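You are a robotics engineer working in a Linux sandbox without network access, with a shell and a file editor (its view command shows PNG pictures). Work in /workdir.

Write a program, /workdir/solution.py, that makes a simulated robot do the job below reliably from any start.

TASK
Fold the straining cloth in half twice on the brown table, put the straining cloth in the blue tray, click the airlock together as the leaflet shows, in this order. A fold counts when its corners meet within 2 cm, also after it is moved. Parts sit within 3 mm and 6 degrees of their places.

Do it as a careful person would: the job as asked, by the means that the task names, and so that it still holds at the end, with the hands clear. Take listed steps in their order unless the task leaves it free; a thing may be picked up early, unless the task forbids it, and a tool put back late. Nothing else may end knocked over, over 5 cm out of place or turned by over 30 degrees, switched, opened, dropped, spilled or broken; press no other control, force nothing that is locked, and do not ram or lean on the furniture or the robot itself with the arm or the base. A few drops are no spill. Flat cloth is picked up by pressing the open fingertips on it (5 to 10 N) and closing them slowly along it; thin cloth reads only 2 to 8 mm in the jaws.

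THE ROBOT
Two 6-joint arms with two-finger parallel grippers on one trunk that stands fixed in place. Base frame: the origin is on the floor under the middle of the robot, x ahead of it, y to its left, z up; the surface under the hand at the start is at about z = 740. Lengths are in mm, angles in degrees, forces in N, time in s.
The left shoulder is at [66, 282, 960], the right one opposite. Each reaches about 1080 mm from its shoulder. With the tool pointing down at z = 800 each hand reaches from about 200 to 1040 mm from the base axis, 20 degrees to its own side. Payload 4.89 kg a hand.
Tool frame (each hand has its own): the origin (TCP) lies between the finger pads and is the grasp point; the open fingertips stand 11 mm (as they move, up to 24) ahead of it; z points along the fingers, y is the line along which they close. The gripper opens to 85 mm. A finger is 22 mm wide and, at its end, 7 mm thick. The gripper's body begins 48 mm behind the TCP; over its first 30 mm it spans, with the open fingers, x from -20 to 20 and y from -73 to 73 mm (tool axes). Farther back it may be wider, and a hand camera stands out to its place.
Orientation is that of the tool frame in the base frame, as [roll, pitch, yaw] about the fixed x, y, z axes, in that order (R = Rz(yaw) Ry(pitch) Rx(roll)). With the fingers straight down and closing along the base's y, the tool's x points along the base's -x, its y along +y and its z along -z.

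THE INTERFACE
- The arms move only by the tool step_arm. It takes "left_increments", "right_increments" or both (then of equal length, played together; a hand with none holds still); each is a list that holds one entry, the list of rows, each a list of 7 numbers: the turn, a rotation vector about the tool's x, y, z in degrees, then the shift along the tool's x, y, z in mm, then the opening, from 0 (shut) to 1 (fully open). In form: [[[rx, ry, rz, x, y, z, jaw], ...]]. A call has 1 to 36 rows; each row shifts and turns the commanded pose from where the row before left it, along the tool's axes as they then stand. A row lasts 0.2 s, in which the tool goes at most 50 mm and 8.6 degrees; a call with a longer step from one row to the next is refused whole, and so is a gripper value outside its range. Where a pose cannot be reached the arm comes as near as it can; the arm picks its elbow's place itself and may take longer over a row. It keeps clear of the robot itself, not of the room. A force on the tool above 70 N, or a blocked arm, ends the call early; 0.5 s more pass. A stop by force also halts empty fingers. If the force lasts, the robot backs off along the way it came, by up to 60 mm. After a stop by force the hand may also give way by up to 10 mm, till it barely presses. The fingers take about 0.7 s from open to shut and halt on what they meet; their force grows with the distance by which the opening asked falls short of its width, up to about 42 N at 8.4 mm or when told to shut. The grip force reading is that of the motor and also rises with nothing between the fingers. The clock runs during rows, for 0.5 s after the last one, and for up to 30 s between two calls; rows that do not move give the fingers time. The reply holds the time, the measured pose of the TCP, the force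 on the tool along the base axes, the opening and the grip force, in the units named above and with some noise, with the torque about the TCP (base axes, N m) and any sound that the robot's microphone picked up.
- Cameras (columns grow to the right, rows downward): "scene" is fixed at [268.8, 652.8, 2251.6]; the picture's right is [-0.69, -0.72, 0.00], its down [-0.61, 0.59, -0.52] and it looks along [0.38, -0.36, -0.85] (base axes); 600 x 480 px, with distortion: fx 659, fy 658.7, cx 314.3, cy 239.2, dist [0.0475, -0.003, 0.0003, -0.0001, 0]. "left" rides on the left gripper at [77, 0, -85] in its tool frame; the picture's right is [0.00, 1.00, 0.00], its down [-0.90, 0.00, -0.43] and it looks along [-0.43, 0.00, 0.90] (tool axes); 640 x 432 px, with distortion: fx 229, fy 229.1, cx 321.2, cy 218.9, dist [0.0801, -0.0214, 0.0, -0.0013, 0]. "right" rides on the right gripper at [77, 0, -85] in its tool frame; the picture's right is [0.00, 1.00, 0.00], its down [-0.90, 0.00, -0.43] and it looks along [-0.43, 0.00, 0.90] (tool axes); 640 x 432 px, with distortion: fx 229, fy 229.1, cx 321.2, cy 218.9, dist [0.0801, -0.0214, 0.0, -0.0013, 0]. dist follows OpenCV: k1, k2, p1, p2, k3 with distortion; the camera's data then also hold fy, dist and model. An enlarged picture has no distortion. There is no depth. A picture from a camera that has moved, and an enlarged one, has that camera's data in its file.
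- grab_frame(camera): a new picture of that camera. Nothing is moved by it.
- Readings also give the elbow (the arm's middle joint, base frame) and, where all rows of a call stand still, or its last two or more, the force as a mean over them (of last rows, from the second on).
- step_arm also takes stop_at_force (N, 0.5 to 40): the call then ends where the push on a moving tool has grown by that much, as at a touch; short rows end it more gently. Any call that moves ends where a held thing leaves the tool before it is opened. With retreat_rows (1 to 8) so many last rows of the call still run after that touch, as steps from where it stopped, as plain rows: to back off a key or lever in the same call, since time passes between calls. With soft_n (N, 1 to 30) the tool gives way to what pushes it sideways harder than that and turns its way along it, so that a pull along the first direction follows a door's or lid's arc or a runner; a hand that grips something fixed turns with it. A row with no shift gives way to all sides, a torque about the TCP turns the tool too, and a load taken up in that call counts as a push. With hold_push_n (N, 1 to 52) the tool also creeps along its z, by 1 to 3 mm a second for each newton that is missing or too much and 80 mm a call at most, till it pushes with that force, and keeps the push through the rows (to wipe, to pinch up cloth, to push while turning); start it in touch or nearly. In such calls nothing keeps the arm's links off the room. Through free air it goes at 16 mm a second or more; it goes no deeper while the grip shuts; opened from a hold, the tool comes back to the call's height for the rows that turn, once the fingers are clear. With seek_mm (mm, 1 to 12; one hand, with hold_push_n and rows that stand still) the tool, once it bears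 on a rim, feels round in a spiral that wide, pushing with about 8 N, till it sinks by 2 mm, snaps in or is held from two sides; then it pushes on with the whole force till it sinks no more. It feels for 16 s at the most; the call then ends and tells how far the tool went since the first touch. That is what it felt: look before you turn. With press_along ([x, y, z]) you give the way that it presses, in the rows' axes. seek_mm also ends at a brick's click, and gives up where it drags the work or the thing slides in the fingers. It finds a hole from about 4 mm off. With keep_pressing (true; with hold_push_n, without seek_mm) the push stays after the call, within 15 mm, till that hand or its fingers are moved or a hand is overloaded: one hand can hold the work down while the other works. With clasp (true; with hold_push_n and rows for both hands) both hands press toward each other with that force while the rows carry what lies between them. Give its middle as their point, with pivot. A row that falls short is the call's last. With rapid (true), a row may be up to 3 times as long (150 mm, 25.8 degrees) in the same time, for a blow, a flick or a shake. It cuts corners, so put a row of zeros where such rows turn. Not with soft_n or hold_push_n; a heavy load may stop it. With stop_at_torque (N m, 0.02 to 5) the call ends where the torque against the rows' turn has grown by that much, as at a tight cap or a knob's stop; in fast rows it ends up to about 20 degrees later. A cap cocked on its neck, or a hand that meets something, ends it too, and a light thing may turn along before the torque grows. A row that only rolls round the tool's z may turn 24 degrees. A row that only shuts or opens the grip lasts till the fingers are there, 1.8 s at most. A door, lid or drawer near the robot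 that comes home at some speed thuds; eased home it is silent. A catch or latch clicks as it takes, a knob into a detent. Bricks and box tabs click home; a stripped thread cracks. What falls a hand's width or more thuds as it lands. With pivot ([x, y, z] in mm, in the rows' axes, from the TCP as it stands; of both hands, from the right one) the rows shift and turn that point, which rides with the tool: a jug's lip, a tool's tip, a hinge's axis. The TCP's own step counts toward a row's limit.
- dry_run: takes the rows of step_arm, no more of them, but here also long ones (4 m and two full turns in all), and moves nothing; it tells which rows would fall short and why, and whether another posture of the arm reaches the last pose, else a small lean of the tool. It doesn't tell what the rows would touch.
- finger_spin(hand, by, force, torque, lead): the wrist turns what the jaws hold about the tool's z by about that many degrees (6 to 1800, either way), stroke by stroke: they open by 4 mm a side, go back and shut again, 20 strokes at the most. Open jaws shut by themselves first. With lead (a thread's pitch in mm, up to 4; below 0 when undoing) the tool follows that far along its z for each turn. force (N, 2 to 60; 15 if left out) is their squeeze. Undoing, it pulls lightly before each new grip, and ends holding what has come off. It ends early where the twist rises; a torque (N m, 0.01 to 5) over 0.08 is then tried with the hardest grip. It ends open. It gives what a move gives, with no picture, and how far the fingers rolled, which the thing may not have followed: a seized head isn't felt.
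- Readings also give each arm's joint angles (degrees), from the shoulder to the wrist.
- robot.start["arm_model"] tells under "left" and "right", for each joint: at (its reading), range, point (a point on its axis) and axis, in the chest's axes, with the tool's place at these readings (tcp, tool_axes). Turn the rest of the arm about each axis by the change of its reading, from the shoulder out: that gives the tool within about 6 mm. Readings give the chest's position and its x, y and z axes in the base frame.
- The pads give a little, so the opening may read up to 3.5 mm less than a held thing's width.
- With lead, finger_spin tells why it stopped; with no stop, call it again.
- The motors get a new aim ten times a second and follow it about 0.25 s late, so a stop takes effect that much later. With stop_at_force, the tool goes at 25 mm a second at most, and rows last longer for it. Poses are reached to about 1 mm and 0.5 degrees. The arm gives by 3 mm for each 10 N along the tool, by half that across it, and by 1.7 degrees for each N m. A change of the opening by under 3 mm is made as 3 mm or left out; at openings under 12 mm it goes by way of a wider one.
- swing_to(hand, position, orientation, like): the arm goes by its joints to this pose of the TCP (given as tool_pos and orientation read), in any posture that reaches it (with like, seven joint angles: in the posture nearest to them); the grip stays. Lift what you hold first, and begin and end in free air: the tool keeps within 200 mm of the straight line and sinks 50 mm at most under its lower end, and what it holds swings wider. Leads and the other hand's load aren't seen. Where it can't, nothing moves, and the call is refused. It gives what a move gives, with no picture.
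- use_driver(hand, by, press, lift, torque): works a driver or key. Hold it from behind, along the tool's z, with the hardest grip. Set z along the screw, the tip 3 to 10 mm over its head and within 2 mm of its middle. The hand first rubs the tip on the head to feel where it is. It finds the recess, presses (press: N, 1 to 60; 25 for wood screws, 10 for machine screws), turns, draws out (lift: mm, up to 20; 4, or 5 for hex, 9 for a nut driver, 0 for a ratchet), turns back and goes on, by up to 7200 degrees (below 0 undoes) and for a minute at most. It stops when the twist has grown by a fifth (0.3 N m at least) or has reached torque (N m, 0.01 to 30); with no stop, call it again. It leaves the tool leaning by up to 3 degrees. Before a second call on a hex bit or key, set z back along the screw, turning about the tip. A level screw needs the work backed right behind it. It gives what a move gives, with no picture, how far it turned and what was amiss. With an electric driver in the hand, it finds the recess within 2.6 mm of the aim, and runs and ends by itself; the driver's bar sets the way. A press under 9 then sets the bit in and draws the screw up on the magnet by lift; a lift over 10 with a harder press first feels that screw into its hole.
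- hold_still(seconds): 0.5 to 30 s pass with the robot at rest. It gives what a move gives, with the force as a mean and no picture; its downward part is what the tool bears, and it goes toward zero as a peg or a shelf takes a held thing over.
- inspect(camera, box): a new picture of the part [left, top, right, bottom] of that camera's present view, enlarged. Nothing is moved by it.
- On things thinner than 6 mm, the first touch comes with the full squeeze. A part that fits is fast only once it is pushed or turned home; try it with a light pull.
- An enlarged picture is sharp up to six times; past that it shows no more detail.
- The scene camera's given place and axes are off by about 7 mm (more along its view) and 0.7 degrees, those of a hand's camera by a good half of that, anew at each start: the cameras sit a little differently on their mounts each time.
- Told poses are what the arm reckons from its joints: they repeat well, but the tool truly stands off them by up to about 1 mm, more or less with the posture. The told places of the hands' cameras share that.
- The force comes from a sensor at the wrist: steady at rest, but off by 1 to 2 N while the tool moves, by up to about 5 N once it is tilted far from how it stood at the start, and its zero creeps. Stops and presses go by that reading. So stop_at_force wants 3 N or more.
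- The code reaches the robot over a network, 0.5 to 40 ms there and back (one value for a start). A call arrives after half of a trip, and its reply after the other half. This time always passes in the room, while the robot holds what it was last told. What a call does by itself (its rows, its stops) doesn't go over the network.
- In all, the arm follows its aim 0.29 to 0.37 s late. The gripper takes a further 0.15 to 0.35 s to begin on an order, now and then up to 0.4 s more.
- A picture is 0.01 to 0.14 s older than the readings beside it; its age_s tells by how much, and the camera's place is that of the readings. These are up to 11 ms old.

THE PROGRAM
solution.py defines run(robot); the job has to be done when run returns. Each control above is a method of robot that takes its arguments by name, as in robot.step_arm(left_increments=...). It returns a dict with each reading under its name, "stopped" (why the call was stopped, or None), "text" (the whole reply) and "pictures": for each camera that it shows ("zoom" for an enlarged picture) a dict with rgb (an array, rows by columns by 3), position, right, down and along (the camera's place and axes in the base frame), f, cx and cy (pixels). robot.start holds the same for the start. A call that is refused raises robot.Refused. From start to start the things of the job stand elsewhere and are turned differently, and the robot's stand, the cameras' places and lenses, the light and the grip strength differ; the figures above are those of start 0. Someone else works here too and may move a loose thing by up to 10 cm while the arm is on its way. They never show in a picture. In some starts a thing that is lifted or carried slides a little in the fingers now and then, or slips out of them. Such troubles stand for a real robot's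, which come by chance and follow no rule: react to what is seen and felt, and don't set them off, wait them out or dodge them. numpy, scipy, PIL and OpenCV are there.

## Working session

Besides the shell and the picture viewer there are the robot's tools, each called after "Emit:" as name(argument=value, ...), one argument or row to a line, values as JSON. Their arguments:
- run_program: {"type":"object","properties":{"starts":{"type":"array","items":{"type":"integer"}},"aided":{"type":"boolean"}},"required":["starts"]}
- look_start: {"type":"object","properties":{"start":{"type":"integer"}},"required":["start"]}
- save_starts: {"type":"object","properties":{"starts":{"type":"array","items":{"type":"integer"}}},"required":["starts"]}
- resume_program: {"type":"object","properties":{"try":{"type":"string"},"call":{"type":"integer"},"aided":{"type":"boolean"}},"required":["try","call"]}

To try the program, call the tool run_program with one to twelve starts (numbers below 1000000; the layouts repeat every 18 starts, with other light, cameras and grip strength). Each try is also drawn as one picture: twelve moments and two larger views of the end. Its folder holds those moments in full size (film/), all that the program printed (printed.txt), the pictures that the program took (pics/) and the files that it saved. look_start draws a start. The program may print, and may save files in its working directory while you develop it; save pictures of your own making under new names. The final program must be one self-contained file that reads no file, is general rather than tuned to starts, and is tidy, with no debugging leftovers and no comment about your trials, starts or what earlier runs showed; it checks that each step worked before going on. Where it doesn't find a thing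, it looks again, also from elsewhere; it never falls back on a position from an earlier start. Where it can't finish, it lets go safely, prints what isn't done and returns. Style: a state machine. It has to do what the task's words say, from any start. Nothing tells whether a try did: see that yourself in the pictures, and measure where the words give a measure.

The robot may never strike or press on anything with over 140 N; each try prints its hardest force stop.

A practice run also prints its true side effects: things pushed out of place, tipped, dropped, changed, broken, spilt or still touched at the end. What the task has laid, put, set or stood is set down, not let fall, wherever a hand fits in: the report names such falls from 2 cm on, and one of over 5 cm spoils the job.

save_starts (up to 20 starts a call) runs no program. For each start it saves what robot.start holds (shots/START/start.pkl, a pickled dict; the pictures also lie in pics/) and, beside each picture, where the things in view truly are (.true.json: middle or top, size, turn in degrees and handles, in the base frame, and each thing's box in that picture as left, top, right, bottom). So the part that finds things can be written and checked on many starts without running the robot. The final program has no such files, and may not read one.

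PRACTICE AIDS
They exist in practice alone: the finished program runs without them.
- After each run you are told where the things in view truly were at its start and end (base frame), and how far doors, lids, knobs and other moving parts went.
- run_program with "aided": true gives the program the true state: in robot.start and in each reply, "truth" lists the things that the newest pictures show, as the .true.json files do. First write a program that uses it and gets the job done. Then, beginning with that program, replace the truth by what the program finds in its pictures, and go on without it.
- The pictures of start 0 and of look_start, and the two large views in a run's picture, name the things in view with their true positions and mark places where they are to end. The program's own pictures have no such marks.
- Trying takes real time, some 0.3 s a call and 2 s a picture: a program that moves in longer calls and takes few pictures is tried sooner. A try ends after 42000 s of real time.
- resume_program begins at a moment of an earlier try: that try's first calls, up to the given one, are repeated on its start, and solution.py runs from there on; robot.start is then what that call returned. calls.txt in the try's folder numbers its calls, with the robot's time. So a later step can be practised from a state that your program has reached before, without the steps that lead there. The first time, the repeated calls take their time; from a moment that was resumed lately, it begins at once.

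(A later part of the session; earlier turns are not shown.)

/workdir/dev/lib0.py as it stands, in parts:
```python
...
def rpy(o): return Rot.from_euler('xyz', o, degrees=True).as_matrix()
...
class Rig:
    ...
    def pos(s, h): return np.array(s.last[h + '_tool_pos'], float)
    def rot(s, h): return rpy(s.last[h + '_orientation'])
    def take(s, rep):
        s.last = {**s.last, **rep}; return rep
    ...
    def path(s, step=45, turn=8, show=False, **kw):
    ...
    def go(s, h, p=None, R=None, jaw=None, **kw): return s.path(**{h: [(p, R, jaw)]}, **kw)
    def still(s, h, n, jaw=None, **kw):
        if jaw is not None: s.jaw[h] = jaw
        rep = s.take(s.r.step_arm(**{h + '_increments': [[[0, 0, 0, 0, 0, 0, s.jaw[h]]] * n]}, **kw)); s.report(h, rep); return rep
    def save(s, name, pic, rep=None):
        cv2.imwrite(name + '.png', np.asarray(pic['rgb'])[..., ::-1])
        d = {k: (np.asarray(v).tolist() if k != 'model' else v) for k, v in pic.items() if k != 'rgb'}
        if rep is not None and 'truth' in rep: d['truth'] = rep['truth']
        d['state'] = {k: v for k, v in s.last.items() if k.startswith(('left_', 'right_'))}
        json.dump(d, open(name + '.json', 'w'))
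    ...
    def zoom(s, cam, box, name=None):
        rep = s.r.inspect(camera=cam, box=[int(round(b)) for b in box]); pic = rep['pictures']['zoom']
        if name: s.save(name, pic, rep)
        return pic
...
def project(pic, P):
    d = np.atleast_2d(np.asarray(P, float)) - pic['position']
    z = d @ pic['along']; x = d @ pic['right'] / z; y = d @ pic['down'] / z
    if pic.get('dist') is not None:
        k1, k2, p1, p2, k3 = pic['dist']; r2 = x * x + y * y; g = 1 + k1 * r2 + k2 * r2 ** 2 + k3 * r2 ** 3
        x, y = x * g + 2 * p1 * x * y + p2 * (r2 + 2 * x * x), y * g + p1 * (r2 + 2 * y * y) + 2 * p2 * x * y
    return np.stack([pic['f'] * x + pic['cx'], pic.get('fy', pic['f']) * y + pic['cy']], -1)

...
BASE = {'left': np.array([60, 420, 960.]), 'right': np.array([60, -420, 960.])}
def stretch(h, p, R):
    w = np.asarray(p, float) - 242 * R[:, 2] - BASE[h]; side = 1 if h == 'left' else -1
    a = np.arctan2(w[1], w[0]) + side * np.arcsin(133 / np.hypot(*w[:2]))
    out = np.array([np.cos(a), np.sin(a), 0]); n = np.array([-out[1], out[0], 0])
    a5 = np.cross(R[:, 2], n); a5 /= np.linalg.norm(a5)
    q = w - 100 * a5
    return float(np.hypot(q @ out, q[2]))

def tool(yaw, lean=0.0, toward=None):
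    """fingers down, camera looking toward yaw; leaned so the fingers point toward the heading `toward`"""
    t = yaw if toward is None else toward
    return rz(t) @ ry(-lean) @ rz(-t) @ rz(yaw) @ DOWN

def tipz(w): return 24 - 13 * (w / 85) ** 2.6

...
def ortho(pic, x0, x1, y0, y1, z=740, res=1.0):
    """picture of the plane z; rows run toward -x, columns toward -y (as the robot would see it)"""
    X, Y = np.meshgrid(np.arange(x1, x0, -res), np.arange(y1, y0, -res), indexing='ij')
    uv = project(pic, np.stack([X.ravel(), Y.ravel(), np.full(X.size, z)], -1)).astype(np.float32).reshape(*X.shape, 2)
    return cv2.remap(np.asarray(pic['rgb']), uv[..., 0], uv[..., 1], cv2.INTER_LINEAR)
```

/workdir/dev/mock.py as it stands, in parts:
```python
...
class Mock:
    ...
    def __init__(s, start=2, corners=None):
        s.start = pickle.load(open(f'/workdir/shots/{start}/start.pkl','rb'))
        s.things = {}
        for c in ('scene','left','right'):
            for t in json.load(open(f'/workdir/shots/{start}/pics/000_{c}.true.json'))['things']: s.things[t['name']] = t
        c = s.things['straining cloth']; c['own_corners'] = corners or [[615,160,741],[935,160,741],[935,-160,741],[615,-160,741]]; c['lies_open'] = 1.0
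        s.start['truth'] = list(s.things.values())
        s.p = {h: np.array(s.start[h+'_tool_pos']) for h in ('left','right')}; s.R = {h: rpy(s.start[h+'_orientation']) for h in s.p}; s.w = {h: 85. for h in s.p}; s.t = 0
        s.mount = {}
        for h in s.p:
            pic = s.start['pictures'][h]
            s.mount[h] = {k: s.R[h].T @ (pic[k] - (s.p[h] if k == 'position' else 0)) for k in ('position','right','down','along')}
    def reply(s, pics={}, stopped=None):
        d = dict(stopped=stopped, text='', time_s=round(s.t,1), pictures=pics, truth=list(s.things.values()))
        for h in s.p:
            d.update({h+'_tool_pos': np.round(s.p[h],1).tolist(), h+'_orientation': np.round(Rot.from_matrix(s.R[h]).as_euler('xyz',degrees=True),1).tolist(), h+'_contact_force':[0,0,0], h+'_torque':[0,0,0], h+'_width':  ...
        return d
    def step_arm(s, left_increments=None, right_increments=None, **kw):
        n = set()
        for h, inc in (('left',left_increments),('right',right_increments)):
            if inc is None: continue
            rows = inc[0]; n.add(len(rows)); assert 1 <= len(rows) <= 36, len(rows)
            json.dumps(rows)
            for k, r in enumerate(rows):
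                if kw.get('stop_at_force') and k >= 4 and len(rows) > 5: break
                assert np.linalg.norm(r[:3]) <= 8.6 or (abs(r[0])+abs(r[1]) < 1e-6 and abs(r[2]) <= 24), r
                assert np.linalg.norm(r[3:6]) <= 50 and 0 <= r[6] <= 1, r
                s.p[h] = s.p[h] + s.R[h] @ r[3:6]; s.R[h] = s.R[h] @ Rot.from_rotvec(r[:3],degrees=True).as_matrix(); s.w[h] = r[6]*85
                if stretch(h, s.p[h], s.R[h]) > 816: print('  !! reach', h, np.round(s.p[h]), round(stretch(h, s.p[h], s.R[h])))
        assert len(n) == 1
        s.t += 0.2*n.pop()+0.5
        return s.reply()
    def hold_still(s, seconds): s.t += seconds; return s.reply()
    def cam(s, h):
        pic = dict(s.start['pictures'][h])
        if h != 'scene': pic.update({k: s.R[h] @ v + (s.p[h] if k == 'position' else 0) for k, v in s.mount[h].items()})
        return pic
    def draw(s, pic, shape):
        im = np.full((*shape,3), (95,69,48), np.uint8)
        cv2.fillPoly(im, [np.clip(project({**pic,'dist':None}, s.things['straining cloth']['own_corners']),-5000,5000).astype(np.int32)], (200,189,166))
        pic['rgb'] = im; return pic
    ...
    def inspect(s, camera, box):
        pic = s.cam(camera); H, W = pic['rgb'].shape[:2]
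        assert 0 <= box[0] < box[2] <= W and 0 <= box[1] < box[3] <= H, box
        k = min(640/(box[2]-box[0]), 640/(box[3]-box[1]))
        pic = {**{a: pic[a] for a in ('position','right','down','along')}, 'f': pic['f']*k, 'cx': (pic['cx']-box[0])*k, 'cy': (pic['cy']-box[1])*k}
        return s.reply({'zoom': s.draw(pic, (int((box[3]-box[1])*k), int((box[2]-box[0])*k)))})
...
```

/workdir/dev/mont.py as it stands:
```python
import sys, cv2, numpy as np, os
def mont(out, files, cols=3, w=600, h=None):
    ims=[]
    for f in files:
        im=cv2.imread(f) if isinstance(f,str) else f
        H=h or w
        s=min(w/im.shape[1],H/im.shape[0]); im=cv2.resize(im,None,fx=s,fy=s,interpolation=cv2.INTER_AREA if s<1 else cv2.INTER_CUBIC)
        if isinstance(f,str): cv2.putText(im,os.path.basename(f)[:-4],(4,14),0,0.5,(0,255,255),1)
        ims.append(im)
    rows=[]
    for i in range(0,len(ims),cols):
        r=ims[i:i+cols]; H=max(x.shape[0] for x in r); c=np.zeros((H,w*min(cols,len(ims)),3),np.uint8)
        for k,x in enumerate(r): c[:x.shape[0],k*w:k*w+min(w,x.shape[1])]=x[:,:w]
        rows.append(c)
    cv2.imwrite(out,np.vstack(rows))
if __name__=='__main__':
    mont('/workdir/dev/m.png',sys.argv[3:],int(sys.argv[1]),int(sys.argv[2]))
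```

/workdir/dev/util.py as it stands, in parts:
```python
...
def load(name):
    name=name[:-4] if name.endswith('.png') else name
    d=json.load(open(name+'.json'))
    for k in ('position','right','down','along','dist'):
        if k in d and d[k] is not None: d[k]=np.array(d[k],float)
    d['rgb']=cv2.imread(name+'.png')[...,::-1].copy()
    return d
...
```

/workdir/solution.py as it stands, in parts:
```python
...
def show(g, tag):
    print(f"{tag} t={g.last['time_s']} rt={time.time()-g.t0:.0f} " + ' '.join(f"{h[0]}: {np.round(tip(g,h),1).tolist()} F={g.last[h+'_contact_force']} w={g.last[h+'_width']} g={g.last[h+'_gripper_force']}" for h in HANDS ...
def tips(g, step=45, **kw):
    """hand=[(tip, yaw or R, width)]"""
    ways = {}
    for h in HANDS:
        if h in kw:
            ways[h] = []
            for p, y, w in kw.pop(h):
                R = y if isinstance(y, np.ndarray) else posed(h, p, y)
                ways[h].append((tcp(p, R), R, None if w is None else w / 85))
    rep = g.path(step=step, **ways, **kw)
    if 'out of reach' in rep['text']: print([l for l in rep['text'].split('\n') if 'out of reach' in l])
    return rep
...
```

View /workdir/dev/m.png

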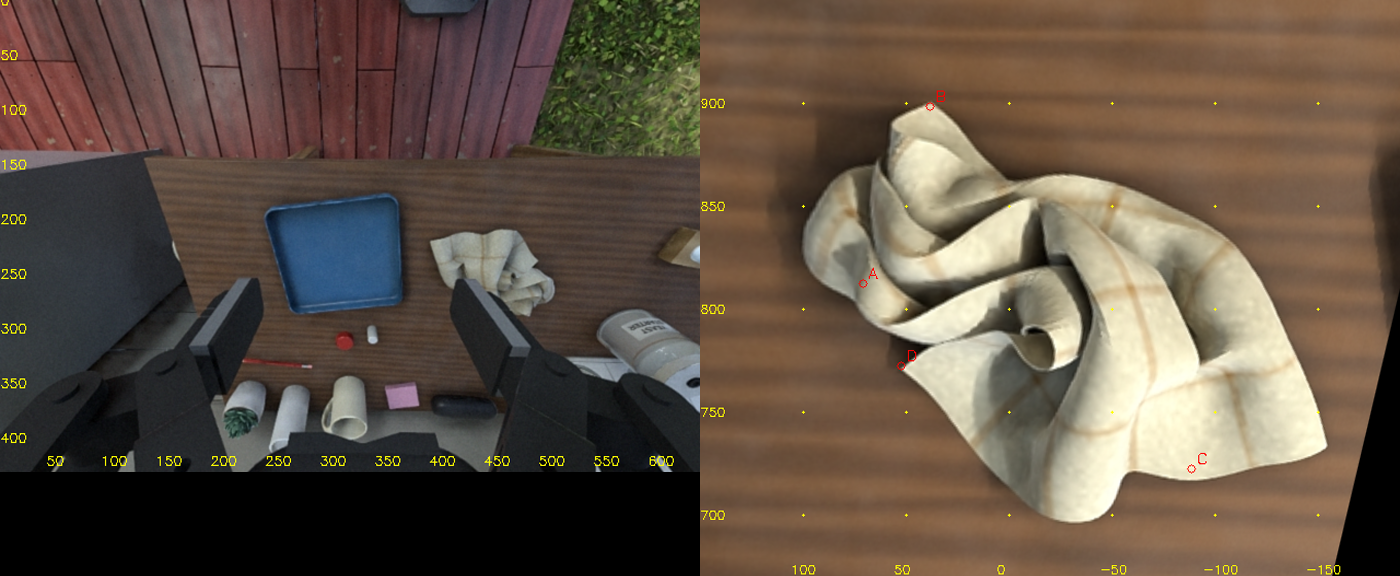

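```bash
cd /workdir; cat > dev/lib3.py <<'E'
import os
HANDS = ('left', 'right'); SIDE = {'left': 1, 'right': -1}
LOG = open('log.txt', 'w')
def log(*a): print(*a, file=LOG, flush=True)
def u(a): return np.array([np.cos(np.radians(a)), np.sin(np.radians(a))])
def head(v): return float(np.degrees(np.arctan2(v[1], v[0])))
def wrap(a): return (a + 180) % 360 - 180
def half(a, mid=0): return (a - mid + 90) % 180 - 90 + mid
def tcp(tip, R): return np.asarray(tip, float) - 24 * R[:, 2]
def tip(g, h): return g.pos(h) + 24 * g.rot(h)[:, 2]
def unit(v): return v / np.linalg.norm(v)
def perp(v): return np.array([-v[1], v[0]])
def posed(h, p, yaw, lean=0, toward=None, axis=False):
    t = head(np.asarray(p[:2]) - BASE[h][:2]) if toward is None else toward
    if axis: t = yaw if abs(wrap(yaw - t)) < 90 else yaw + 180
    for l in range(lean, 56, 2):
        R = tool(yaw, l, t)
        if stretch(h, tcp(p, R), R) < 806: break
    return R
def quiet(g, h, rep):
    if rep['stopped']: log('   stopped:', rep['stopped'][:100])
Rig.report = quiet
def show(g, tag):
    log(f"{tag} t={g.last['time_s']} rt={time.time()-g.t0:.0f} " + ' '.join(f"{h[0]}: {np.round(tip(g,h)).astype(int).tolist()} F={g.last[h+'_contact_force']} w={g.last[h+'_width']} g={g.last[h+'_gripper_force']}" for h in HANDS))
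def tips(g, step=45, **kw):
    """hand=[(tip, yaw or R, width)]"""
    ways = {}
    for h in HANDS:
        if h in kw:
            ways[h] = []
            for p, y, w in kw.pop(h):
                R = y if isinstance(y, np.ndarray) else posed(h, p, y)
                ways[h].append((tcp(p, R), R, None if w is None else w / 85))
    rep = g.path(step=step, **ways, **kw)
    for l in rep['text'].split('\n'):
        if 'out of reach' in l or 'would meet' in l: log('   ', l[:200])
    return rep
def view(g, h, pts, name):
    if not hasattr(g, 'cam'):
        g.cam = {'scene': (g.r.start['pictures']['scene'], {})}
        for k in HANDS:
            p = g.r.start['pictures'][k]; R, t = rpy(g.r.start[k + '_orientation']), np.array(g.r.start[k + '_tool_pos'])
            g.cam[k] = (p, {a: R.T @ (p[a] - (t if a == 'position' else 0)) for a in ('position', 'right', 'down', 'along')})
    p = dict(g.cam[h][0])
    if h != 'scene':
        R, t = g.rot(h), g.pos(h); p.update({k: R @ v + (t if k == 'position' else 0) for k, v in g.cam[h][1].items()})
    uv = project(p, pts)
    rep = g.r.inspect(camera=h, box=[int(v) for v in [*np.maximum(uv.min(0), 0), *np.minimum(uv.max(0), p['rgb'].shape[1::-1])]])
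    if 'truth' in rep: g.last['truth'] = rep['truth']; g.things.update({t['name']: t for t in rep['truth']})
    g.save(name, rep['pictures']['zoom'], rep)
    return rep['pictures']['zoom']
def side(g, name, P=(680, 0, 850), r=230):
    view(g, 'scene', [np.array(P) + r * np.array([a, b, c]) for a in (-.7, .7) for b in (-.8, .8) for c in (-.7, .7)], name)
    log(name, g.things['straining cloth'].get('own_corners'))
X0, X1, Y0, Y1 = 596, 1010, -260, 260
def segment(pic, boxes=()):
    o = cv2.GaussianBlur(ortho(pic, X0, X1, Y0, Y1, 742, 1.0).astype(np.float32), (0, 0), 1) + 4
    rg = np.log(o[..., 0] / o[..., 1]); ok = o.sum(2) > 20; ok[X1 - 606:] = False
    wood = np.percentile(rg[ok], 75)
    m = (ok & (rg < wood - 0.115) & (rg > wood - 0.40)).astype(np.uint8)
    for P in boxes:
        q = pic['position'] + (P - pic['position']) * ((742 - pic['position'][2]) / (P[:, 2] - pic['position'][2]))[:, None]
        cv2.fillConvexPoly(m, cv2.convexHull(np.stack([Y1 - q[:, 1], X1 - q[:, 0]], -1).astype(np.int32)), 0)
    m = cv2.morphologyEx(m, cv2.MORPH_CLOSE, np.ones((5, 5), np.uint8)); m = cv2.morphologyEx(m, cv2.MORPH_OPEN, cv2.getStructuringElement(cv2.MORPH_ELLIPSE, (5, 5)))
    c = max(cv2.findContours(m, cv2.RETR_EXTERNAL, cv2.CHAIN_APPROX_NONE)[0], key=cv2.contourArea)[:, 0].astype(float)
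    return np.stack([X1 - c[:, 1], Y1 - c[:, 0]], -1)
class Shape:
    def __init__(s, c):
        if cv2.contourArea(c.astype(np.float32), True) < 0: c = c[::-1]
        from scipy.ndimage import gaussian_filter1d
        c = gaussian_filter1d(c, 1.5, axis=0, mode='wrap'); c = np.vstack([c, c[:1]])
        d = np.r_[0, np.cumsum(np.linalg.norm(np.diff(c, axis=0), axis=1))]; t = np.arange(0, d[-1], 1.0)
        s.c = c = np.stack([np.interp(t, d, c[:, k]) for k in (0, 1)], -1); s.n = len(c)
        s.area = cv2.contourArea(c.astype(np.float32))
        def turn(k):
            a, b = c - np.roll(c, k, 0), np.roll(c, -k, 0) - c
            return np.degrees(np.arctan2(a[:, 0] * b[:, 1] - a[:, 1] * b[:, 0], (a * b).sum(1)))
        s.turn = turn(28); s.sharp = turn(9); v = s.turn + 0.5 * s.sharp
        s.corners = [i for i in range(s.n) if s.turn[i] > 38 and v[i] >= v[np.arange(i - 22, i + 23) % s.n].max()]
    def inside(s, p): return cv2.pointPolygonTest(s.c.astype(np.float32), (float(p[0]), float(p[1])), True)
    def arc(s, i, j): return s.c[(i + np.arange((j - i) % s.n + 1)) % s.n]
    def edges(s):
        out = []
        for i in s.corners:
            for j in s.corners:
                d = np.linalg.norm(s.c[j] - s.c[i])
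                if not 150 < d < 345: continue
                a = s.arc(i, j); bulge = ((s.c[i] - a) @ perp(unit(s.c[j] - s.c[i]))).max()
                if len(a) > 0.55 * s.n: continue
                q = sum(-0.6 * abs(s.turn[k] - 90) + 0.5 * min(s.sharp[k], 75) for k in (i, j))
                out.append((min(d, 315) - 1.5 * max(0, bulge - 8) + q, i, j, d, bulge))
        return sorted(out, reverse=True)
    def spot(s, corner, close, w, margin=5):
        """the nearest place to the corner where both fingertips stand on the cloth"""
        e = perp(close); best = None
        G = np.array([(a, b) for a in range(-90, 91, 3) for b in range(-90, 91, 3)], float); G = G[np.argsort(np.hypot(*G.T))]
        for d in G:
            p = corner + d
            if s.inside(p) > 8 and all(s.inside(p + k * (w / 2 + 4) * close + m * e) >= margin for k in (-1, 1) for m in (-7, 7)): return p
        return s.c.mean(0)
def hulls(g):
    out = []
    for n, t in g.things.items():
        if any(k in n for k in ('jar', 'block', 'chamber', 'bell', 'leaflet')) and 'size' in t:
            m = np.array(t.get('middle', t.get('top')), float); sx, sy, sz = t['size']
            if 'leaflet' in n: continue
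            r = max(sx, sy) / 2 * (1.3 if 'block' in n else 1) + 7
            out.append(np.array([[m[0] + r * np.cos(a), m[1] + r * np.sin(a), z] for a in np.arange(0, 6.3, .3) for z in (740, m[2] + sz / 2 + 3)]))
    return out
def top(g, name):
    g.path(left=[([640, 330, 1010], tool(-20), 1)], right=[([742, g.yc - 70, 1085], tool(0, 9), 1)])
    pic = view(g, 'right', [[x, y, 740] for x in (X0, X1) for y in (g.yc - 225, g.yc + 225)], name)
    c = g.things['straining cloth']; S = Shape(segment(pic, hulls(g)))
    k = np.array(c['own_corners']); log(name, c['own_corners'], 'open', c['lies_open'], 'top', c['top_z'], 'area', round(S.area / 320 ** 2, 2))
    log('   sides', [round(float(np.linalg.norm(k[i] - k[(i + 1) % 4]))) for i in range(4)], 'diag', [round(float(np.linalg.norm(k[i] - k[i + 2]))) for i in range(2)], 'corners', [(np.round(S.c[i]).astype(int).tolist(), round(S.turn[i])) for i in S.corners])
    return S
def close_rows(g, w, n):
    ws = [w] * 2 + list(np.linspace(w, 12, n + 1)[1:]) + [0] * 4
    return [[0, 0, 0, g.dither * (-1) ** k * (1 < k < n + 2), 0, 0, float(x) / 85] for k, x in enumerate(ws)]
def pinch(g, spec, tag, need=1.4, floor=740):
    """spec: hand -> (xy, yaw, w); tries again with the hand that came up empty"""
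    todo = dict(spec); first = True
    for attempt in range(3):
        Rs = {h: posed(h, [*xy, 800], yaw) for h, (xy, yaw, w) in todo.items()}
        ways = {}
        for h, (xy, yaw, w) in todo.items():
            z = floor + 2 - (24 - tipz(w))
            ways[h] = ([([*xy, 900], yaw, w)] if first else []) + [([*xy, 790], Rs[h], w), ([*xy, z + 22], Rs[h], w), ([*xy, z + 8], Rs[h], w), ([*xy, z + 2], Rs[h], w)]
        if not first:
            for h, (xy, yaw, w) in todo.items(): g.still(h, 1, w / 85)
        tips(g, **ways); first = False
        n = int(max((w - 12) // g.cstep for _, _, w in todo.values()))
        t0 = g.last['time_s']
        g.take(g.r.step_arm(**{h + '_increments': [close_rows(g, w, n)] for h, (_, _, w) in todo.items()}, hold_push_n=g.push))
        for h in todo: g.jaw[h] = 0.0
        show(g, f"{tag} pinched in {g.last['time_s']-t0:.1f}")
        tips(g, step=15, **{h: [(tip(g, h) + [0, 0, 28], Rs[h], None)] for h in todo})
        for h in todo:
            log(f"PINCH {tag} try{attempt} {h} open={todo[h][2]} w={g.last[h+'_width']} g={g.last[h+'_gripper_force']}")
            g.zoom(h, [200, 110, 440, 300], f'{tag}{h[0]}{attempt}')
        todo = {h: (xy, yaw, min(84, w + 12)) for h, (xy, yaw, w) in todo.items() if g.last[h + '_width'] < need}
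        if not todo: return True
    return False
def let_go(g, hands, way, w=22, wipe=0):
    g.take(g.r.step_arm(**{h + '_increments': [[[0, 0, 0, 0, 0, 0, w / 85]]] for h in hands}))
    for h in hands: g.jaw[h] = w / 85
    d = np.array([*way, 0]) * wipe
    g.path(step=20, **{h: [(g.pos(h) + d + [0, 0, 3], None, None), (g.pos(h) + d - 40 * g.rot(h)[:, 2], None, None)] for h in hands})
    tips(g, **{h: [(tip(g, h) * [1, 1, 0] + [-20, 0, 890], g.yaw[h], None)] for h in hands})
def over_edge(g, tag, hang, end, taut, lean=0, wipe=0, hands=HANDS):
    """lift what the hands hold, let it hang before the table and draw it back on over the edge"""
    yc = g.yc; T = {h: tip(g, h) for h in hands}; mid = np.mean(list(T.values()), 0)
    if len(hands) == 2:
        r = np.linalg.norm((T['left'] - T['right'])[:2]) / 2; turn = wrap(90 - head(T['left'] - T['right']))
    else: r, turn = 0, wrap(half(g.yaw[hands[0]] + g.turn1) - g.yaw[hands[0]]) if g.turn1 else 0
    Y0 = dict(g.yaw)
    def at(h, x, y, z, f, r): return [*(np.array([x, y]) + SIDE[h] * r * u(90 - (1 - f) * turn)), 740 + z], Y0[h] + f * turn, None
    def via(pts, r, **kw): return tips(g, **{h: [at(h, x, y, z, f, r) for x, y, z, f in pts] for h in hands}, **kw)
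    pts = [(mid[0], mid[1], hang * 0.45, 0)]
    if abs(turn) > 25: pts += [(mid[0] + (545 - mid[0]) * f / 2, mid[1] + (yc - mid[1]) * f, hang * (0.7 + 0.3 * f), f) for f in (0.25, 0.5, 0.75, 1)]
    via(pts + [(545, yc, hang + 10, 1)], max(r - 2, 0))
    for h in hands: g.yaw[h] = Y0[h] + turn
    if taut:
        tips(g, step=4, stop_at_force=3, **{h: [([545, yc + SIDE[h] * min(r + 80, 180), 750 + hang], g.rot(h), None)] for h in HANDS})
        r = np.linalg.norm(tip(g, 'left') - tip(g, 'right')) / 2 - 5
    show(g, f'{tag} hangs span={2*r:.0f} turn={turn:.0f}'); side(g, tag + 'hang', (560, yc, 740 + hang / 2))
    ways = {}
    for h in hands:
        ways[h] = [at(h, x, yc, z, 1, max(r - 1, 0)) for x, z in ((545, 70), (590, 28), (end - 90, 22))]
        for x, z, l in ((end - 25, 14, lean * .7), (end, 6 + lean / 8, lean)):
            p, y, _ = at(h, x, yc, z, 1, max(r - 1, 0)); ways[h].append((p, tool(y, l, 180) if lean else y, None))
    tips(g, step=g.drag, **ways); show(g, tag + ' laid')
    let_go(g, hands, u(0), wipe=wipe)
E
cat > dev/e5.py <<'E'
def grips(g, S, w, pick=0):
    E = S.edges(); log('   edges', [(round(q), np.round(S.c[i]).astype(int).tolist(), np.round(S.c[j]).astype(int).tolist(), round(d), round(b)) for q, i, j, d, b in E[:4]])
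    E = sorted(E, key=lambda e: -(e[0] + 25 * (perp(unit(S.c[e[2]] - S.c[e[1]]))[0])))
    _, i, j, d, b = E[min(pick, len(E) - 1)]; a, b = S.c[i], S.c[j]
    if (a - b)[1] < 0: a, b = b, a
    if abs((a - b)[1]) < 0.35 * d:
        if (a[0] > b[0]) != (a[1] + b[1] > 2 * g.yc): a, b = b, a
    n = -perp(unit(a - b)); g.yaw = {h: head(n) + 90 * -SIDE[h] for h in HANDS}
    return {h: (S.spot(p, n, w), g.yaw[h], w) for h, p in (('left', a), ('right', b))}
def near_edge(S):
    """near-left and near-right corners, if the cloth lies square behind them"""
    for q, i, j, d, b in S.edges():
        e = unit(S.c[j] - S.c[i]); n = perp(e)
        if d < 300 or b > 12 or n[0] < 0.8: continue
        far = [S.c[(i - 215) % S.n] - S.c[i], S.c[(j + 215) % S.n] - S.c[j]]
        if all(f @ n > 205 and abs(f @ e) < 25 for f in far) and S.area > 0.8 * 320 ** 2: return S.c[i], S.c[j], unit(far[0]), unit(far[1])
def gaps(g, tag):
    k = np.array(g.things['straining cloth']['own_corners']); D = np.linalg.norm(k[:, None] - k[None], axis=2)
    out = np.round(np.sort(D[np.triu_indices(4, 1)])).astype(int).tolist(); log(tag, 'GAPS', out); print(tag, out); return out
def run(robot):
    g = Rig(robot); g.t0 = time.time(); g.things = {t['name']: t for t in robot.start['truth']}
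    st = int(os.getcwd().split('start')[-1].split('_')[0]); v = (st // 18) % 12
    g.yc = 15 if st % 18 == 2 else -10
    W = [48, 60, 72][v % 3]; g.push = [6, 10][v // 6]; g.dither = [0, 0.3][(v // 3) % 2]; g.cstep = 5 if not g.dither else 3; g.drag = 35
    lean, wipe = [(0, 45), (25, 0), (20, 35)][(v + v // 3) % 3]
    log('variant', v, 'W', W, 'push', g.push, 'dither', g.dither, 'lean', lean, 'wipe', wipe)
    S = top(g, 'd0top'); g.turn1 = 0
    for it in range(1, 6):
        if not pinch(g, grips(g, S, 36 if it == 1 else W, pick=v % 2 if it == 1 else 0), f'd{it}'):
            let_go(g, HANDS, u(0), 50)
        else: over_edge(g, f'd{it}', 340, 925, True, 0, 30 * (v % 2))
        S = top(g, f'd{it}top'); print(it, g.things['straining cloth']['lies_open'], end='; ')
        N = near_edge(S)
        if N: break
    else: return
    a, b, da, db = N; e = unit(b - a)
    if a[1] < b[1]: a, b, da, db, e = b, a, db, da, -e
    g.yaw = {'left': head(e), 'right': head(-e)}
    if not pinch(g, {'left': (a + 160 * da + 15 * e, g.yaw['left'], W), 'right': (b + 160 * db - 15 * e, g.yaw['right'], W)}, 'f1'): return let_go(g, HANDS, u(0), 50)
    over_edge(g, 'f1', 175, 790, False, lean, wipe)
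    S = top(g, 'f1top'); G = gaps(g, 'f1')
    if G[1] > 45: return
    (cx, cy), (s0, s1), ang = cv2.minAreaRect(S.c.astype(np.float32)); c = np.array([cx, cy])
    n = u(half(ang if s0 < s1 else ang + 90)); log('strip', c, s0, s1, head(n))
    if v % 2:
        g.yaw = {'left': head(-n) if head(-n) < 0 else head(-n) - 360, 'right': head(n)}
        g.go('right', [640, -250, 1000], tool(0))
        tips(g, left=[([760, 150, 950], -90, None)])
        if not pinch(g, {'left': (c + 62 * n, g.yaw['left'], W), 'right': (c - 62 * n, g.yaw['right'], W)}, 'f2', 2.6): return let_go(g, HANDS, u(0), 50)
        over_edge(g, 'f2', 175, 790, False, lean, wipe)
    else:
        g.yaw = {'right': head(n)}; g.turn1 = 90 - head(n) - 0.01
        if not pinch(g, {'right': (c, head(n), W)}, 'f2', 2.6): return let_go(g, ['right'], u(0), 50)
        over_edge(g, 'f2', 175, 790, False, lean, wipe, ['right'])
    S = top(g, 'f2top'); G = gaps(g, 'f2')
    if G[-1] > 60: return
    (cx, cy), (s0, s1), ang = cv2.minAreaRect(S.c.astype(np.float32)); c = np.array([cx, cy])
    n = u((ang + 45) % 90 - 45); L = np.ptp(S.c @ n); off = [L / 2 - W / 2 - 10, L / 2 - W / 2 + 12][(v // 2) % 2]
    g.yaw = {'right': head(n) + 90}
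    pinch(g, {'right': (c + off * n, head(n) + 90, W)}, 't', 2.6)
    T = g.things['blue tray']; tc = np.array(T['middle'][:2]); ta = (T.get('turn', 0) + 45) % 90 - 45; m = u(ta); p = tip(g, 'right')
    tips(g, right=[([*p[:2], 900], g.yaw['right'], None), ([*(tc - 160 * m), 920], ta + 90, None)]); side(g, 'thang', (*(tc - 100 * m), 830), 170)
    tips(g, step=30, right=[([*(tc - 150 * m), 885], ta + 90, None), ([*(tc - 60 * m), 800], ta + 90, None), ([*(tc + 20 * m), 775], tool(ta + 90, lean * .5, ta + 180), None), ([*(tc + (off + 6 - W / 2) * m), 756], tool(ta + 90, lean, ta + 180), None)])
    show(g, 'in tray'); g.yaw = {'right': ta + 90}; let_go(g, ['right'], m, 26, wipe * .6)
    g.go('right', [tc[0] + 20, tc[1], 1000], tool(0)); view(g, 'right', [[tc[0] + a, tc[1] + b, 740] for a in (-150, 150) for b in (-150, 150)], 'ttop'); gaps(g, 'tray')
E
python3 - <<'E'
import json
for t in json.load(open('/workdir/shots/2/pics/000_scene.true.json'))['things']: print({k:v for k,v in t.items() if k!='box'})
E
cat dev/lib0.py dev/lib3.py dev/e5.py > solution.py; python3 dev/mock.py 2 24; cat /tmp/mock/x_start24/log.txt | cut -c1-220
```

```text
{'name': 'straining cloth', 'centre': [805.0, -14.0, 760.0], 'corners': [[828.0, 99.0, 741.0], [703.0, -26.0, 767.0], [734.0, -150.0, 745.0], [895.0, 36.0, 754.0]], 'top_z': 806.0, 'own_corners': [[813.0, 72.0, 741.0], [895.0, 36.0, 754.0], [722.0, -89.0, 741.0], [772.0, 51.0, 749.0]], 'lies_open': 0.26}
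{'name': 'brown table', 'top': [918.0, -25.0, 740.0], 'size': [1180.0, 630.0], 'yaw': -90.0}
{'name': 'tray', 'top': [769.0, -320.0, 744.0], 'size': [224.0, 224.0], 'yaw': -83.0}
{'name': 'starter jar', 'centre': [935.0, 277.0, 804.0], 'size': [104.0, 104.0, 128.0], 'yaw': -71.0, 'tilt': 0, 'foot_top_z': [740.0, 868.0]}
{'name': 'airlock bell', 'centre': [957.0, -250.0, 756.0], 'size': [20.0, 20.0, 32.0], 'yaw': 38.0, 'tilt': 0, 'foot_top_z': [740.0, 772.0]}
{'name': 'airlock chamber', 'centre': [742.0, 295.0, 781.0], 'size': [33.0, 33.0, 69.0], 'yaw': -11.0, 'tilt': 0, 'foot_top_z': [747.0, 816.0]}
{'name': 'airlock cap', 'centre': [984.0, -310.0, 748.0], 'size': [39.0, 39.0, 16.0], 'yaw': -1.0, 'tilt': 0, 'foot_top_z': [740.0, 756.0]}
{'name': 'drying block', 'centre': [742.0, 295.0, 752.0], 'size': [60.0, 60.0, 24.0], 'yaw': -101.0, 'tilt': 0, 'foot_top_z': [740.0, 764.0]}
{'name': 'blue tray', 'centre': [769.0, -320.0, 751.0], 'size': [230.0, 230.0, 22.0], 'yaw': -83.0, 'tilt': 0, 'foot_top_z': [740.0, 762.0]}Traceback (most recent call last):
  File "/workdir/dev/mock.py", line 59, in <module>
    ns = {'__name__':'solution'}; exec(compile(open('/workdir/solution.py').read(),'solution.py','exec'), ns); ns['run'](Mock(st % 18))
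                                                                                                               ~~~~~~~~~^^^^^^^^^^^^^^^
  File "solution.py", line 322, in run
    S = top(g, 'd0top'); g.turn1 = 0
  File "solution.py", line 235, in top
    c = g.things['straining cloth']; S = Shape(segment(pic, hulls(g)))
                                                            ~~~~~^^^
  File "solution.py", line 230, in hulls
    out.append(np.array([[m[0] + r * np.cos(a), m[1] + r * np.sin(a), z] for a in np.arange(0, 6.3, .3) for z in (740, m[2] + sz / 2 + 3)]))
                                                                                                                       ~^^^
IndexError: too many indices for array: array is 0-dimensional, but 1 were indexed
cat: /tmp/mock/x_start24/log.txt: No such file or directory
```

```bash
cd /workdir; python3 - <<'E'
import re
s=open('dev/lib3.py').read()
s=s.replace("np.array(t.get('middle', t.get('top')), float)","np.array(t['centre'], float)")
s=s.replace("([([*xy, 900], yaw, w)] if first else [])","([((tip(g, h) + [*xy, 960]) / 2, yaw / 2, w), ([*xy, 900], yaw, w)] if first else [])")
s=s.replace("    g.path(left=[([640, 330, 1010], tool(-20), 1)], right=[([742, g.yc - 70, 1085], tool(0, 9), 1)])",
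"""    if max(abs(y) for y in getattr(g, 'yaw', {0: 0}).values()) > 130: tips(g, **{h: [(tip(g, h) + [-30, SIDE[h] * 60, 60], y / 2, None)] for h, y in g.yaw.items()})
    g.path(left=[([640, 330, 1010], tool(-20), 1)], right=[([742, g.yc - 70, 1085], tool(0, 9), 1)])""")
open('dev/lib3.py','w').write(s)
s=open('dev/e5.py').read()
s=s.replace("T['middle']","T['centre']").replace("T.get('turn', 0)","T['yaw']")
open('dev/e5.py','w').write(s)
E
cat dev/lib0.py dev/lib3.py dev/e5.py > solution.py; python3 dev/mock.py 2 24; cat /tmp/mock/x_start24/log.txt | cut -c1-220
python3 - <<'E'
import os,sys; os.chdir('/tmp'); sys.path.insert(0,'/workdir/dev')
from util import *
exec(open('/workdir/solution.py').read())
class G: yc=15
import glob
ims=[]
for f in sorted(glob.glob('/workdir/runs/005_start*/d[0-4]top.png'))[::2][:24]:
    p=load(f); g=G(); g.things={t['name']:t for t in p['truth']}
    S=Shape(segment(p,hulls(g)))
    im=ortho(p,X0,X1,Y0,Y1,742,1.0)[...,::-1].copy(); px=lambda q:(int(Y1-q[1]),int(X1-q[0]))
    for q in S.c[::3]: cv2.circle(im,px(q),0,(0,255,0))
    for i in S.corners: cv2.circle(im,px(S.c[i]),4,(0,0,255),1)
    try:
        w=36 if 'd0' in f else 60
        for h,(q,yaw,w) in grips(g,S,w).items():
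            for k in (-1,1):
                c=q+k*(w/2+3)*u(yaw+90); cv2.line(im,px(c+11*u(yaw)),px(c-11*u(yaw)),(255,0,0) if h=='left' else (255,0,255),6)
    except Exception as e: print(f,e)
    cv2.putText(im,f[23:-7]+(' FLAT' if near_edge(S) else ''),(5,20),0,0.7,(0,255,255),2); ims.append(im)
mont('/workdir/dev/m.png',ims,6,320)
E
```

```text
1 1.0; f1 [320, 320, 320, 320, 453, 453]
  !! reach left [955. 145. 773.] 829
  !! reach left [955. 145. 792.] 830
  !! reach left [955. 145. 810.] 832
  !! reach right [ 955. -164.  773.] 823
  !! reach right [ 955. -164.  792.] 824
  !! reach right [ 955. -164.  810.] 826
  !! reach left [948. 145. 845.] 820
  !! reach right [ 948. -165.  845.] 818
1 1.0; f1 [320, 320, 320, 320, 453, 453]
variant 1 W 60 push 6 dither 0 lean 25 wipe 0
d0top [[615, 160, 741], [935, 160, 741], [935, -160, 741], [615, -160, 741]] open 1.0 top 806.0 area 1.0
   sides [320, 320, 320, 320] diag [453, 453] corners [([933, 158], 84), ([615, 158], 86), ([615, -159], 84), ([934, -159], 85)]
   edges [(382, [933, 158], [615, 158], 318, 2), (382, [615, 158], [615, -159], 317, 1), (379, [934, -159], [933, 158], 317, 2), (379, [615, -159], [934, -159], 318, 2)]
d1 pinched in 2.5 t=10.1 rt=0 l: [921, 131, 743] F=[0, 0, 0] w=2.0 g=0 r: [627, 131, 743] F=[0, 0, 0] w=2.0 g=0
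PINCH d1 try0 left open=36 w=2.0 g=0
PINCH d1 try0 right open=36 w=2.0 g=0
d1 hangs span=311 turn=90 t=17.6 rt=0 l: [545, 150, 1090] F=[0, 0, 0] w=2.0 g=0 r: [545, -171, 1090] F=[0, 0, 0] w=2.0 g=0
d1hang [[615, 160, 741], [935, 160, 741], [935, -160, 741], [615, -160, 741]]
d1 laid t=22.5 rt=0 l: [925, 145, 746] F=[0, 0, 0] w=2.0 g=0 r: [925, -164, 746] F=[0, 0, 0] w=2.0 g=0
d1top [[615, 160, 741], [935, 160, 741], [935, -160, 741], [615, -160, 741]] open 1.0 top 806.0 area 1.0
   sides [320, 320, 320, 320] diag [453, 453] corners [([934, 158], 87), ([616, 159], 85), ([615, -160], 88), ([934, -160], 86)]
f1 pinched in 3.5 t=36.1 rt=0 l: [776, 144, 739] F=[0, 0, 0] w=2.0 g=0 r: [775, -146, 739] F=[0, 0, 0] w=2.0 g=0
PINCH f1 try0 left open=60 w=2.0 g=0
PINCH f1 try0 right open=60 w=2.0 g=0
f1 hangs span=290 turn=0 t=39.1 rt=0 l: [545, 133, 925] F=[0, 0, 0] w=2.0 g=0 r: [545, -153, 925] F=[0, 0, 0] w=2.0 g=0
f1hang [[615, 160, 741], [935, 160, 741], [935, -160, 741], [615, -160, 741]]
f1 laid t=42.4 rt=0 l: [790, 134, 749] F=[0, 0, 0] w=2.0 g=0 r: [790, -154, 749] F=[0, 0, 0] w=2.0 g=0
f1top [[615, 160, 741], [935, 160, 741], [935, -160, 741], [615, -160, 741]] open 1.0 top 806.0 area 1.0
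   sides [320, 320, 320, 320] diag [453, 453] corners [([934, 158], 86), ([616, 159], 84), ([615, -159], 86), ([934, -160], 86)]
f1 GAPS [320, 320, 320, 320, 453, 453]
```

View /workdir/dev/m.png

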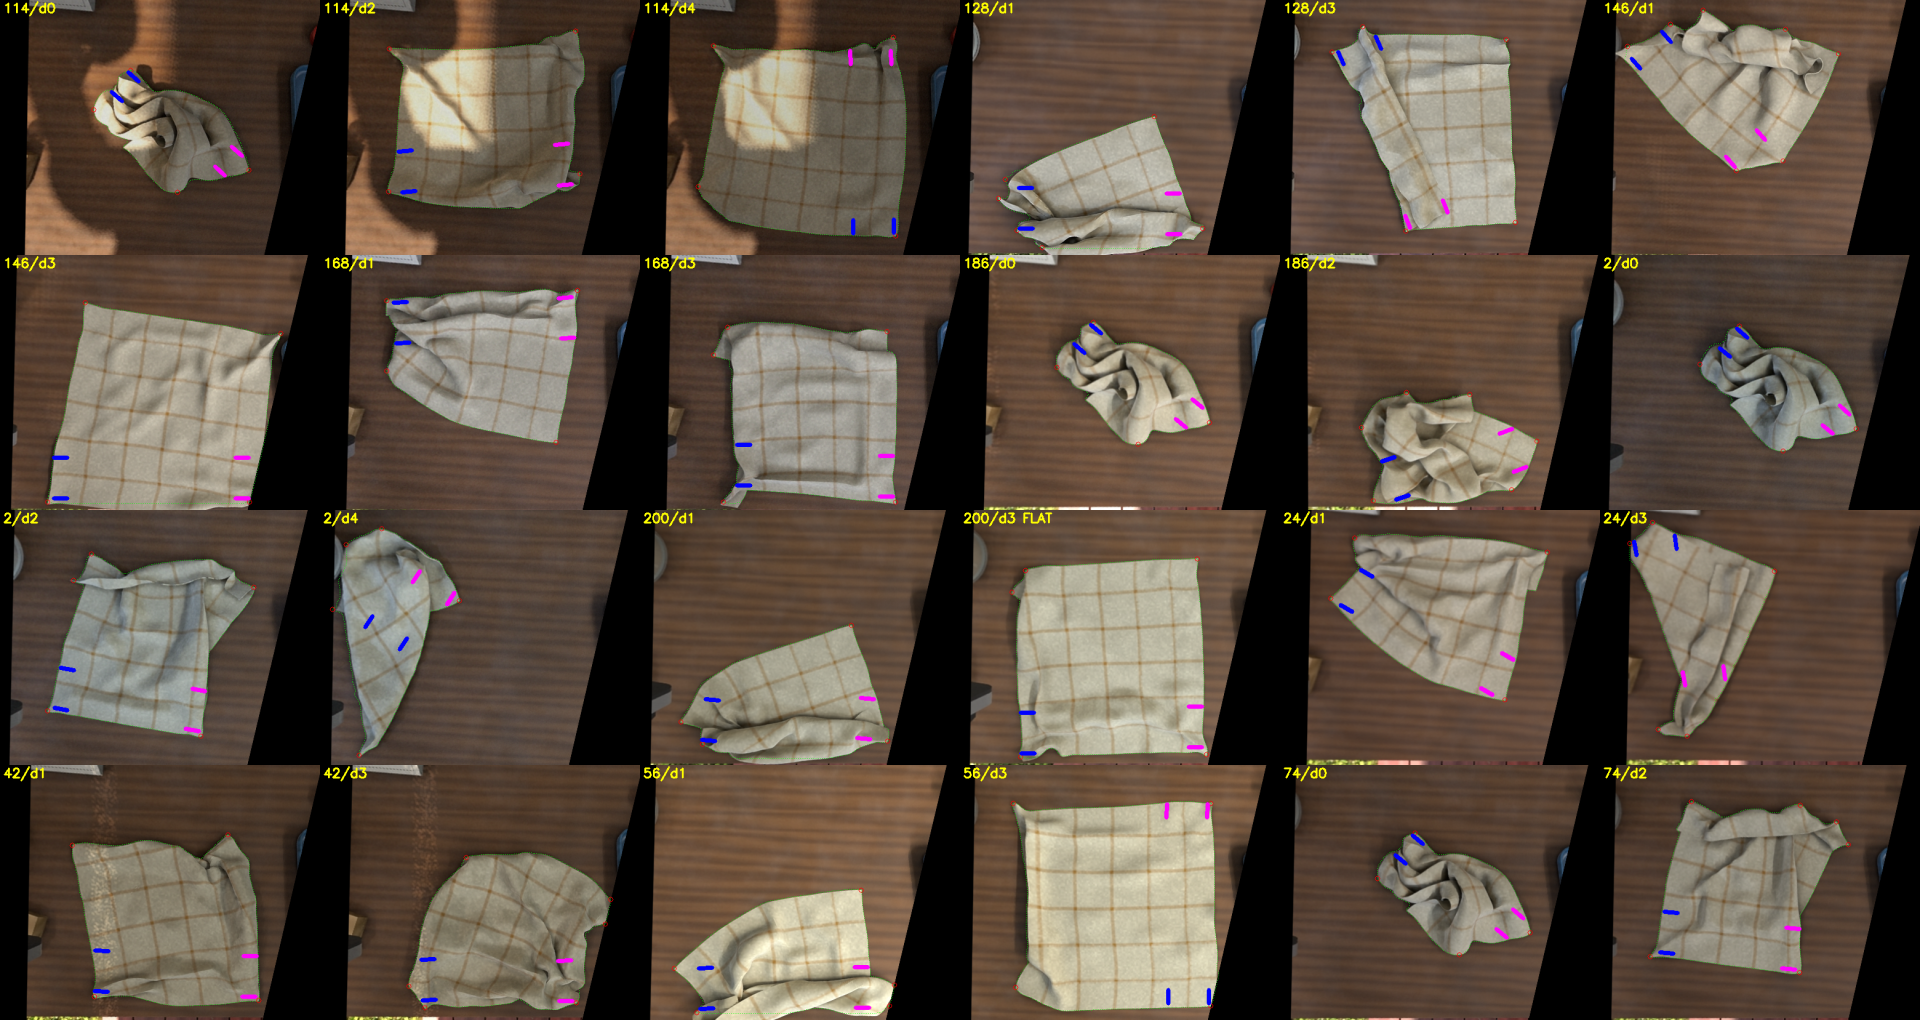

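```bash
cd /workdir; python3 - <<'E'
s=open('dev/lib3.py').read()
s=s.replace("def top(g, name):\n","def top(g, name):\n    if hasattr(g.r, 'pretend'): g.r.pretend(name)\n")
open('dev/lib3.py','w').write(s)
s=open('dev/mock.py').read()
s=s.replace("    def hold_still(","""    def pretend(s, name):
        c = s.things['straining cloth']
        if name.startswith('f1'): c['own_corners'] = [[635,160,741],[635,162,742],[635,-160,742],[635,-162,741]]; s.shape = [[635,160,741],[795,160,741],[795,-160,741],[635,-160,741]]
        if name.startswith('f2'): c['own_corners'] = [[635,80,741]]*4; s.shape = [[635,80,741],[795,80,741],[795,-80,741],[635,-80,741]]
    shape = None
    def hold_still(""").replace("s.things['straining cloth']['own_corners']),-5000","s.shape or s.things['straining cloth']['own_corners']),-5000").replace("max(2.0,","max(3.0,")
open('dev/mock.py','w').write(s)
s=open('dev/e5.py').read()
s=s.replace("e[0] + 25 *","e[0] + 45 *").replace("340, 925, True, 0, 30 * (v % 2)","340, 918, True, 0, 22 * (v % 2)")
s=s.replace("a, b = S.c[i], S.c[j]\n","a, b = S.c[i], S.c[j]\n    if pick: a, b = np.array([773., 53]), S.c[np.argmin(S.c[:, 1])]\n")
open('dev/e5.py','w').write(s)
E
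cat dev/lib0.py dev/lib3.py dev/e5.py > solution.py; python3 dev/mock.py 2 24 38 60; tail -n 14 /tmp/mock/x_start24/log.txt | cut -c1-180;  tail -n 14 /tmp/mock/x_start38/log.txt | cut -c1-180
```

```text
1 1.0; f1 [2, 2, 320, 322, 322, 324]
f2 [0, 0, 0, 0, 0, 0]
tray [0, 0, 0, 0, 0, 0]
  !! reach left [940. 113. 773.] 824
  !! reach left [940. 113. 792.] 826
  !! reach left [940. 113. 810.] 828
  !! reach right [ 940. -133.  773.] 818
  !! reach right [ 940. -133.  792.] 819
  !! reach right [ 940. -133.  810.] 821
  !! reach left [933. 113. 845.] 816
1 1.0; f1 [2, 2, 320, 322, 322, 324]
  !! reach left [800.  51. 771.] 822
  !! reach left [800.  51. 771.] 822
  !! reach left [800.  51. 774.] 822
  !! reach left [809.  51. 791.] 832
  !! reach left [817.  51. 807.] 841
  !! reach right [809. -71. 791.] 824
  !! reach right [817. -71. 807.] 834
f2 [0, 0, 0, 0, 0, 0]
tray [0, 0, 0, 0, 0, 0]
1 1.0;   !! reach right [ 847. -129.  809.] 821
f1 [2, 2, 320, 322, 322, 324]
  !! reach right [798.  15. 771.] 828
  !! reach right [798.  15. 771.] 828
  !! reach right [816.  15. 773.] 844
  !! reach right [833.  15. 774.] 859
  !! reach right [840.  15. 791.] 867
  !! reach right [847.  15. 809.] 875
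  !! reach right [837.  15. 844.] 845
f2 [0, 0, 0, 0, 0, 0]
tray [0, 0, 0, 0, 0, 0]
  !! reach left [940. 113. 773.] 824
  !! reach left [940. 113. 792.] 826
  !! reach left [940. 113. 810.] 828
  !! reach right [ 940. -133.  773.] 818
  !! reach right [ 940. -133.  792.] 819
  !! reach right [ 940. -133.  810.] 821
  !! reach left [933. 113. 845.] 816
1 1.0; f1 [2, 2, 320, 322, 322, 324]
  !! reach left [800.  51. 771.] 822
  !! reach left [800.  51. 771.] 822
  !! reach left [800.  51. 774.] 822
  !! reach left [809.  51. 791.] 832
  !! reach left [817.  51. 807.] 841
  !! reach right [809. -71. 791.] 824
  !! reach right [817. -71. 807.] 834
f2 [0, 0, 0, 0, 0, 0]
  !! reach right [ 865. -333.  814.] 819
tray [0, 0, 0, 0, 0, 0]
f2 pinched in 3.5 t=59.4 rt=0 l: [777, -1, 739] F=[0, 0, 0] w=3.0 g=0 r: [653, 0, 739] F=[0, 0, 0] w=3.0 g=0
PINCH f2 try0 left open=60 w=3.0 g=0
PINCH f2 try0 right open=60 w=3.0 g=0
f2 hangs span=124 turn=90 t=64.0 rt=0 l: [545, 50, 925] F=[0, 0, 0] w=3.0 g=0 r: [545, -70, 925] F=[0, 0, 0] w=3.0 g=0
f2hang [[635, 160, 741], [635, 162, 742], [635, -160, 742], [635, -162, 741]]
f2 laid t=67.3 rt=0 l: [790, 51, 749] F=[0, 0, 0] w=3.0 g=0 r: [790, -71, 749] F=[0, 0, 0] w=3.0 g=0
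f2top [[635, 80, 741], [635, 80, 741], [635, 80, 741], [635, 80, 741]] open 1.0 top 806.0 area 0.25
   sides [0, 0, 0, 0] diag [0, 0] corners [([794, 79], 86), ([636, 79], 84), ([636, -80], 84), ([794, -80], 86)]
f2 GAPS [0, 0, 0, 0, 0, 0]
t pinched in 3.5 t=80.9 rt=0 l: [640, 330, 986] F=[0, 0, 0] w=85.0 g=0 r: [755, 0, 739] F=[0, 0, 0] w=3.0 g=0
PINCH t try0 right open=60 w=3.0 g=0
thang [[635, 80, 741], [635, 80, 741], [635, 80, 741], [635, 80, 741]]
in tray t=87.6 rt=0 l: [640, 330, 986] F=[0, 0, 0] w=85.0 g=0 r: [804, -335, 756] F=[0, 0, 0] w=3.0 g=0
tray GAPS [0, 0, 0, 0, 0, 0]
strip [ 7.14499939e+02 -5.00015259e-01] 160.99996948242188 320.99993896484375 0.0
f2 pinched in 4.1 t=51.6 rt=0 l: [640, 330, 986] F=[0, 0, 0] w=85.0 g=0 r: [714, -1, 736] F=[0, 0, 0] w=3.0 g=0
PINCH f2 try0 right open=72 w=3.0 g=0
f2 hangs span=0 turn=90 t=56.2 rt=0 l: [640, 330, 986] F=[0, 0, 0] w=85.0 g=0 r: [545, 15, 925] F=[0, 0, 0] w=3.0 g=0
f2hang [[635, 160, 741], [635, 162, 742], [635, -160, 742], [635, -162, 741]]
f2 laid t=59.5 rt=0 l: [640, 330, 986] F=[0, 0, 0] w=85.0 g=0 r: [790, 15, 748] F=[0, 0, 0] w=3.0 g=0
f2top [[635, 80, 741], [635, 80, 741], [635, 80, 741], [635, 80, 741]] open 1.0 top 806.0 area 0.25
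   sides [0, 0, 0, 0] diag [0, 0] corners [([794, 79], 86), ([635, 79], 86), ([635, -80], 85), ([794, -80], 86)]
f2 GAPS [0, 0, 0, 0, 0, 0]
t pinched in 4.1 t=73.7 rt=0 l: [640, 330, 986] F=[0, 0, 0] w=85.0 g=0 r: [771, 0, 736] F=[0, 0, 0] w=3.0 g=0
PINCH t try0 right open=72 w=3.0 g=0
thang [[635, 80, 741], [635, 80, 741], [635, 80, 741], [635, 80, 741]]
in tray t=80.6 rt=0 l: [640, 330, 986] F=[0, 0, 0] w=85.0 g=0 r: [795, -317, 756] F=[0, 0, 0] w=3.0 g=0
tray GAPS [0, 0, 0, 0, 0, 0]
```

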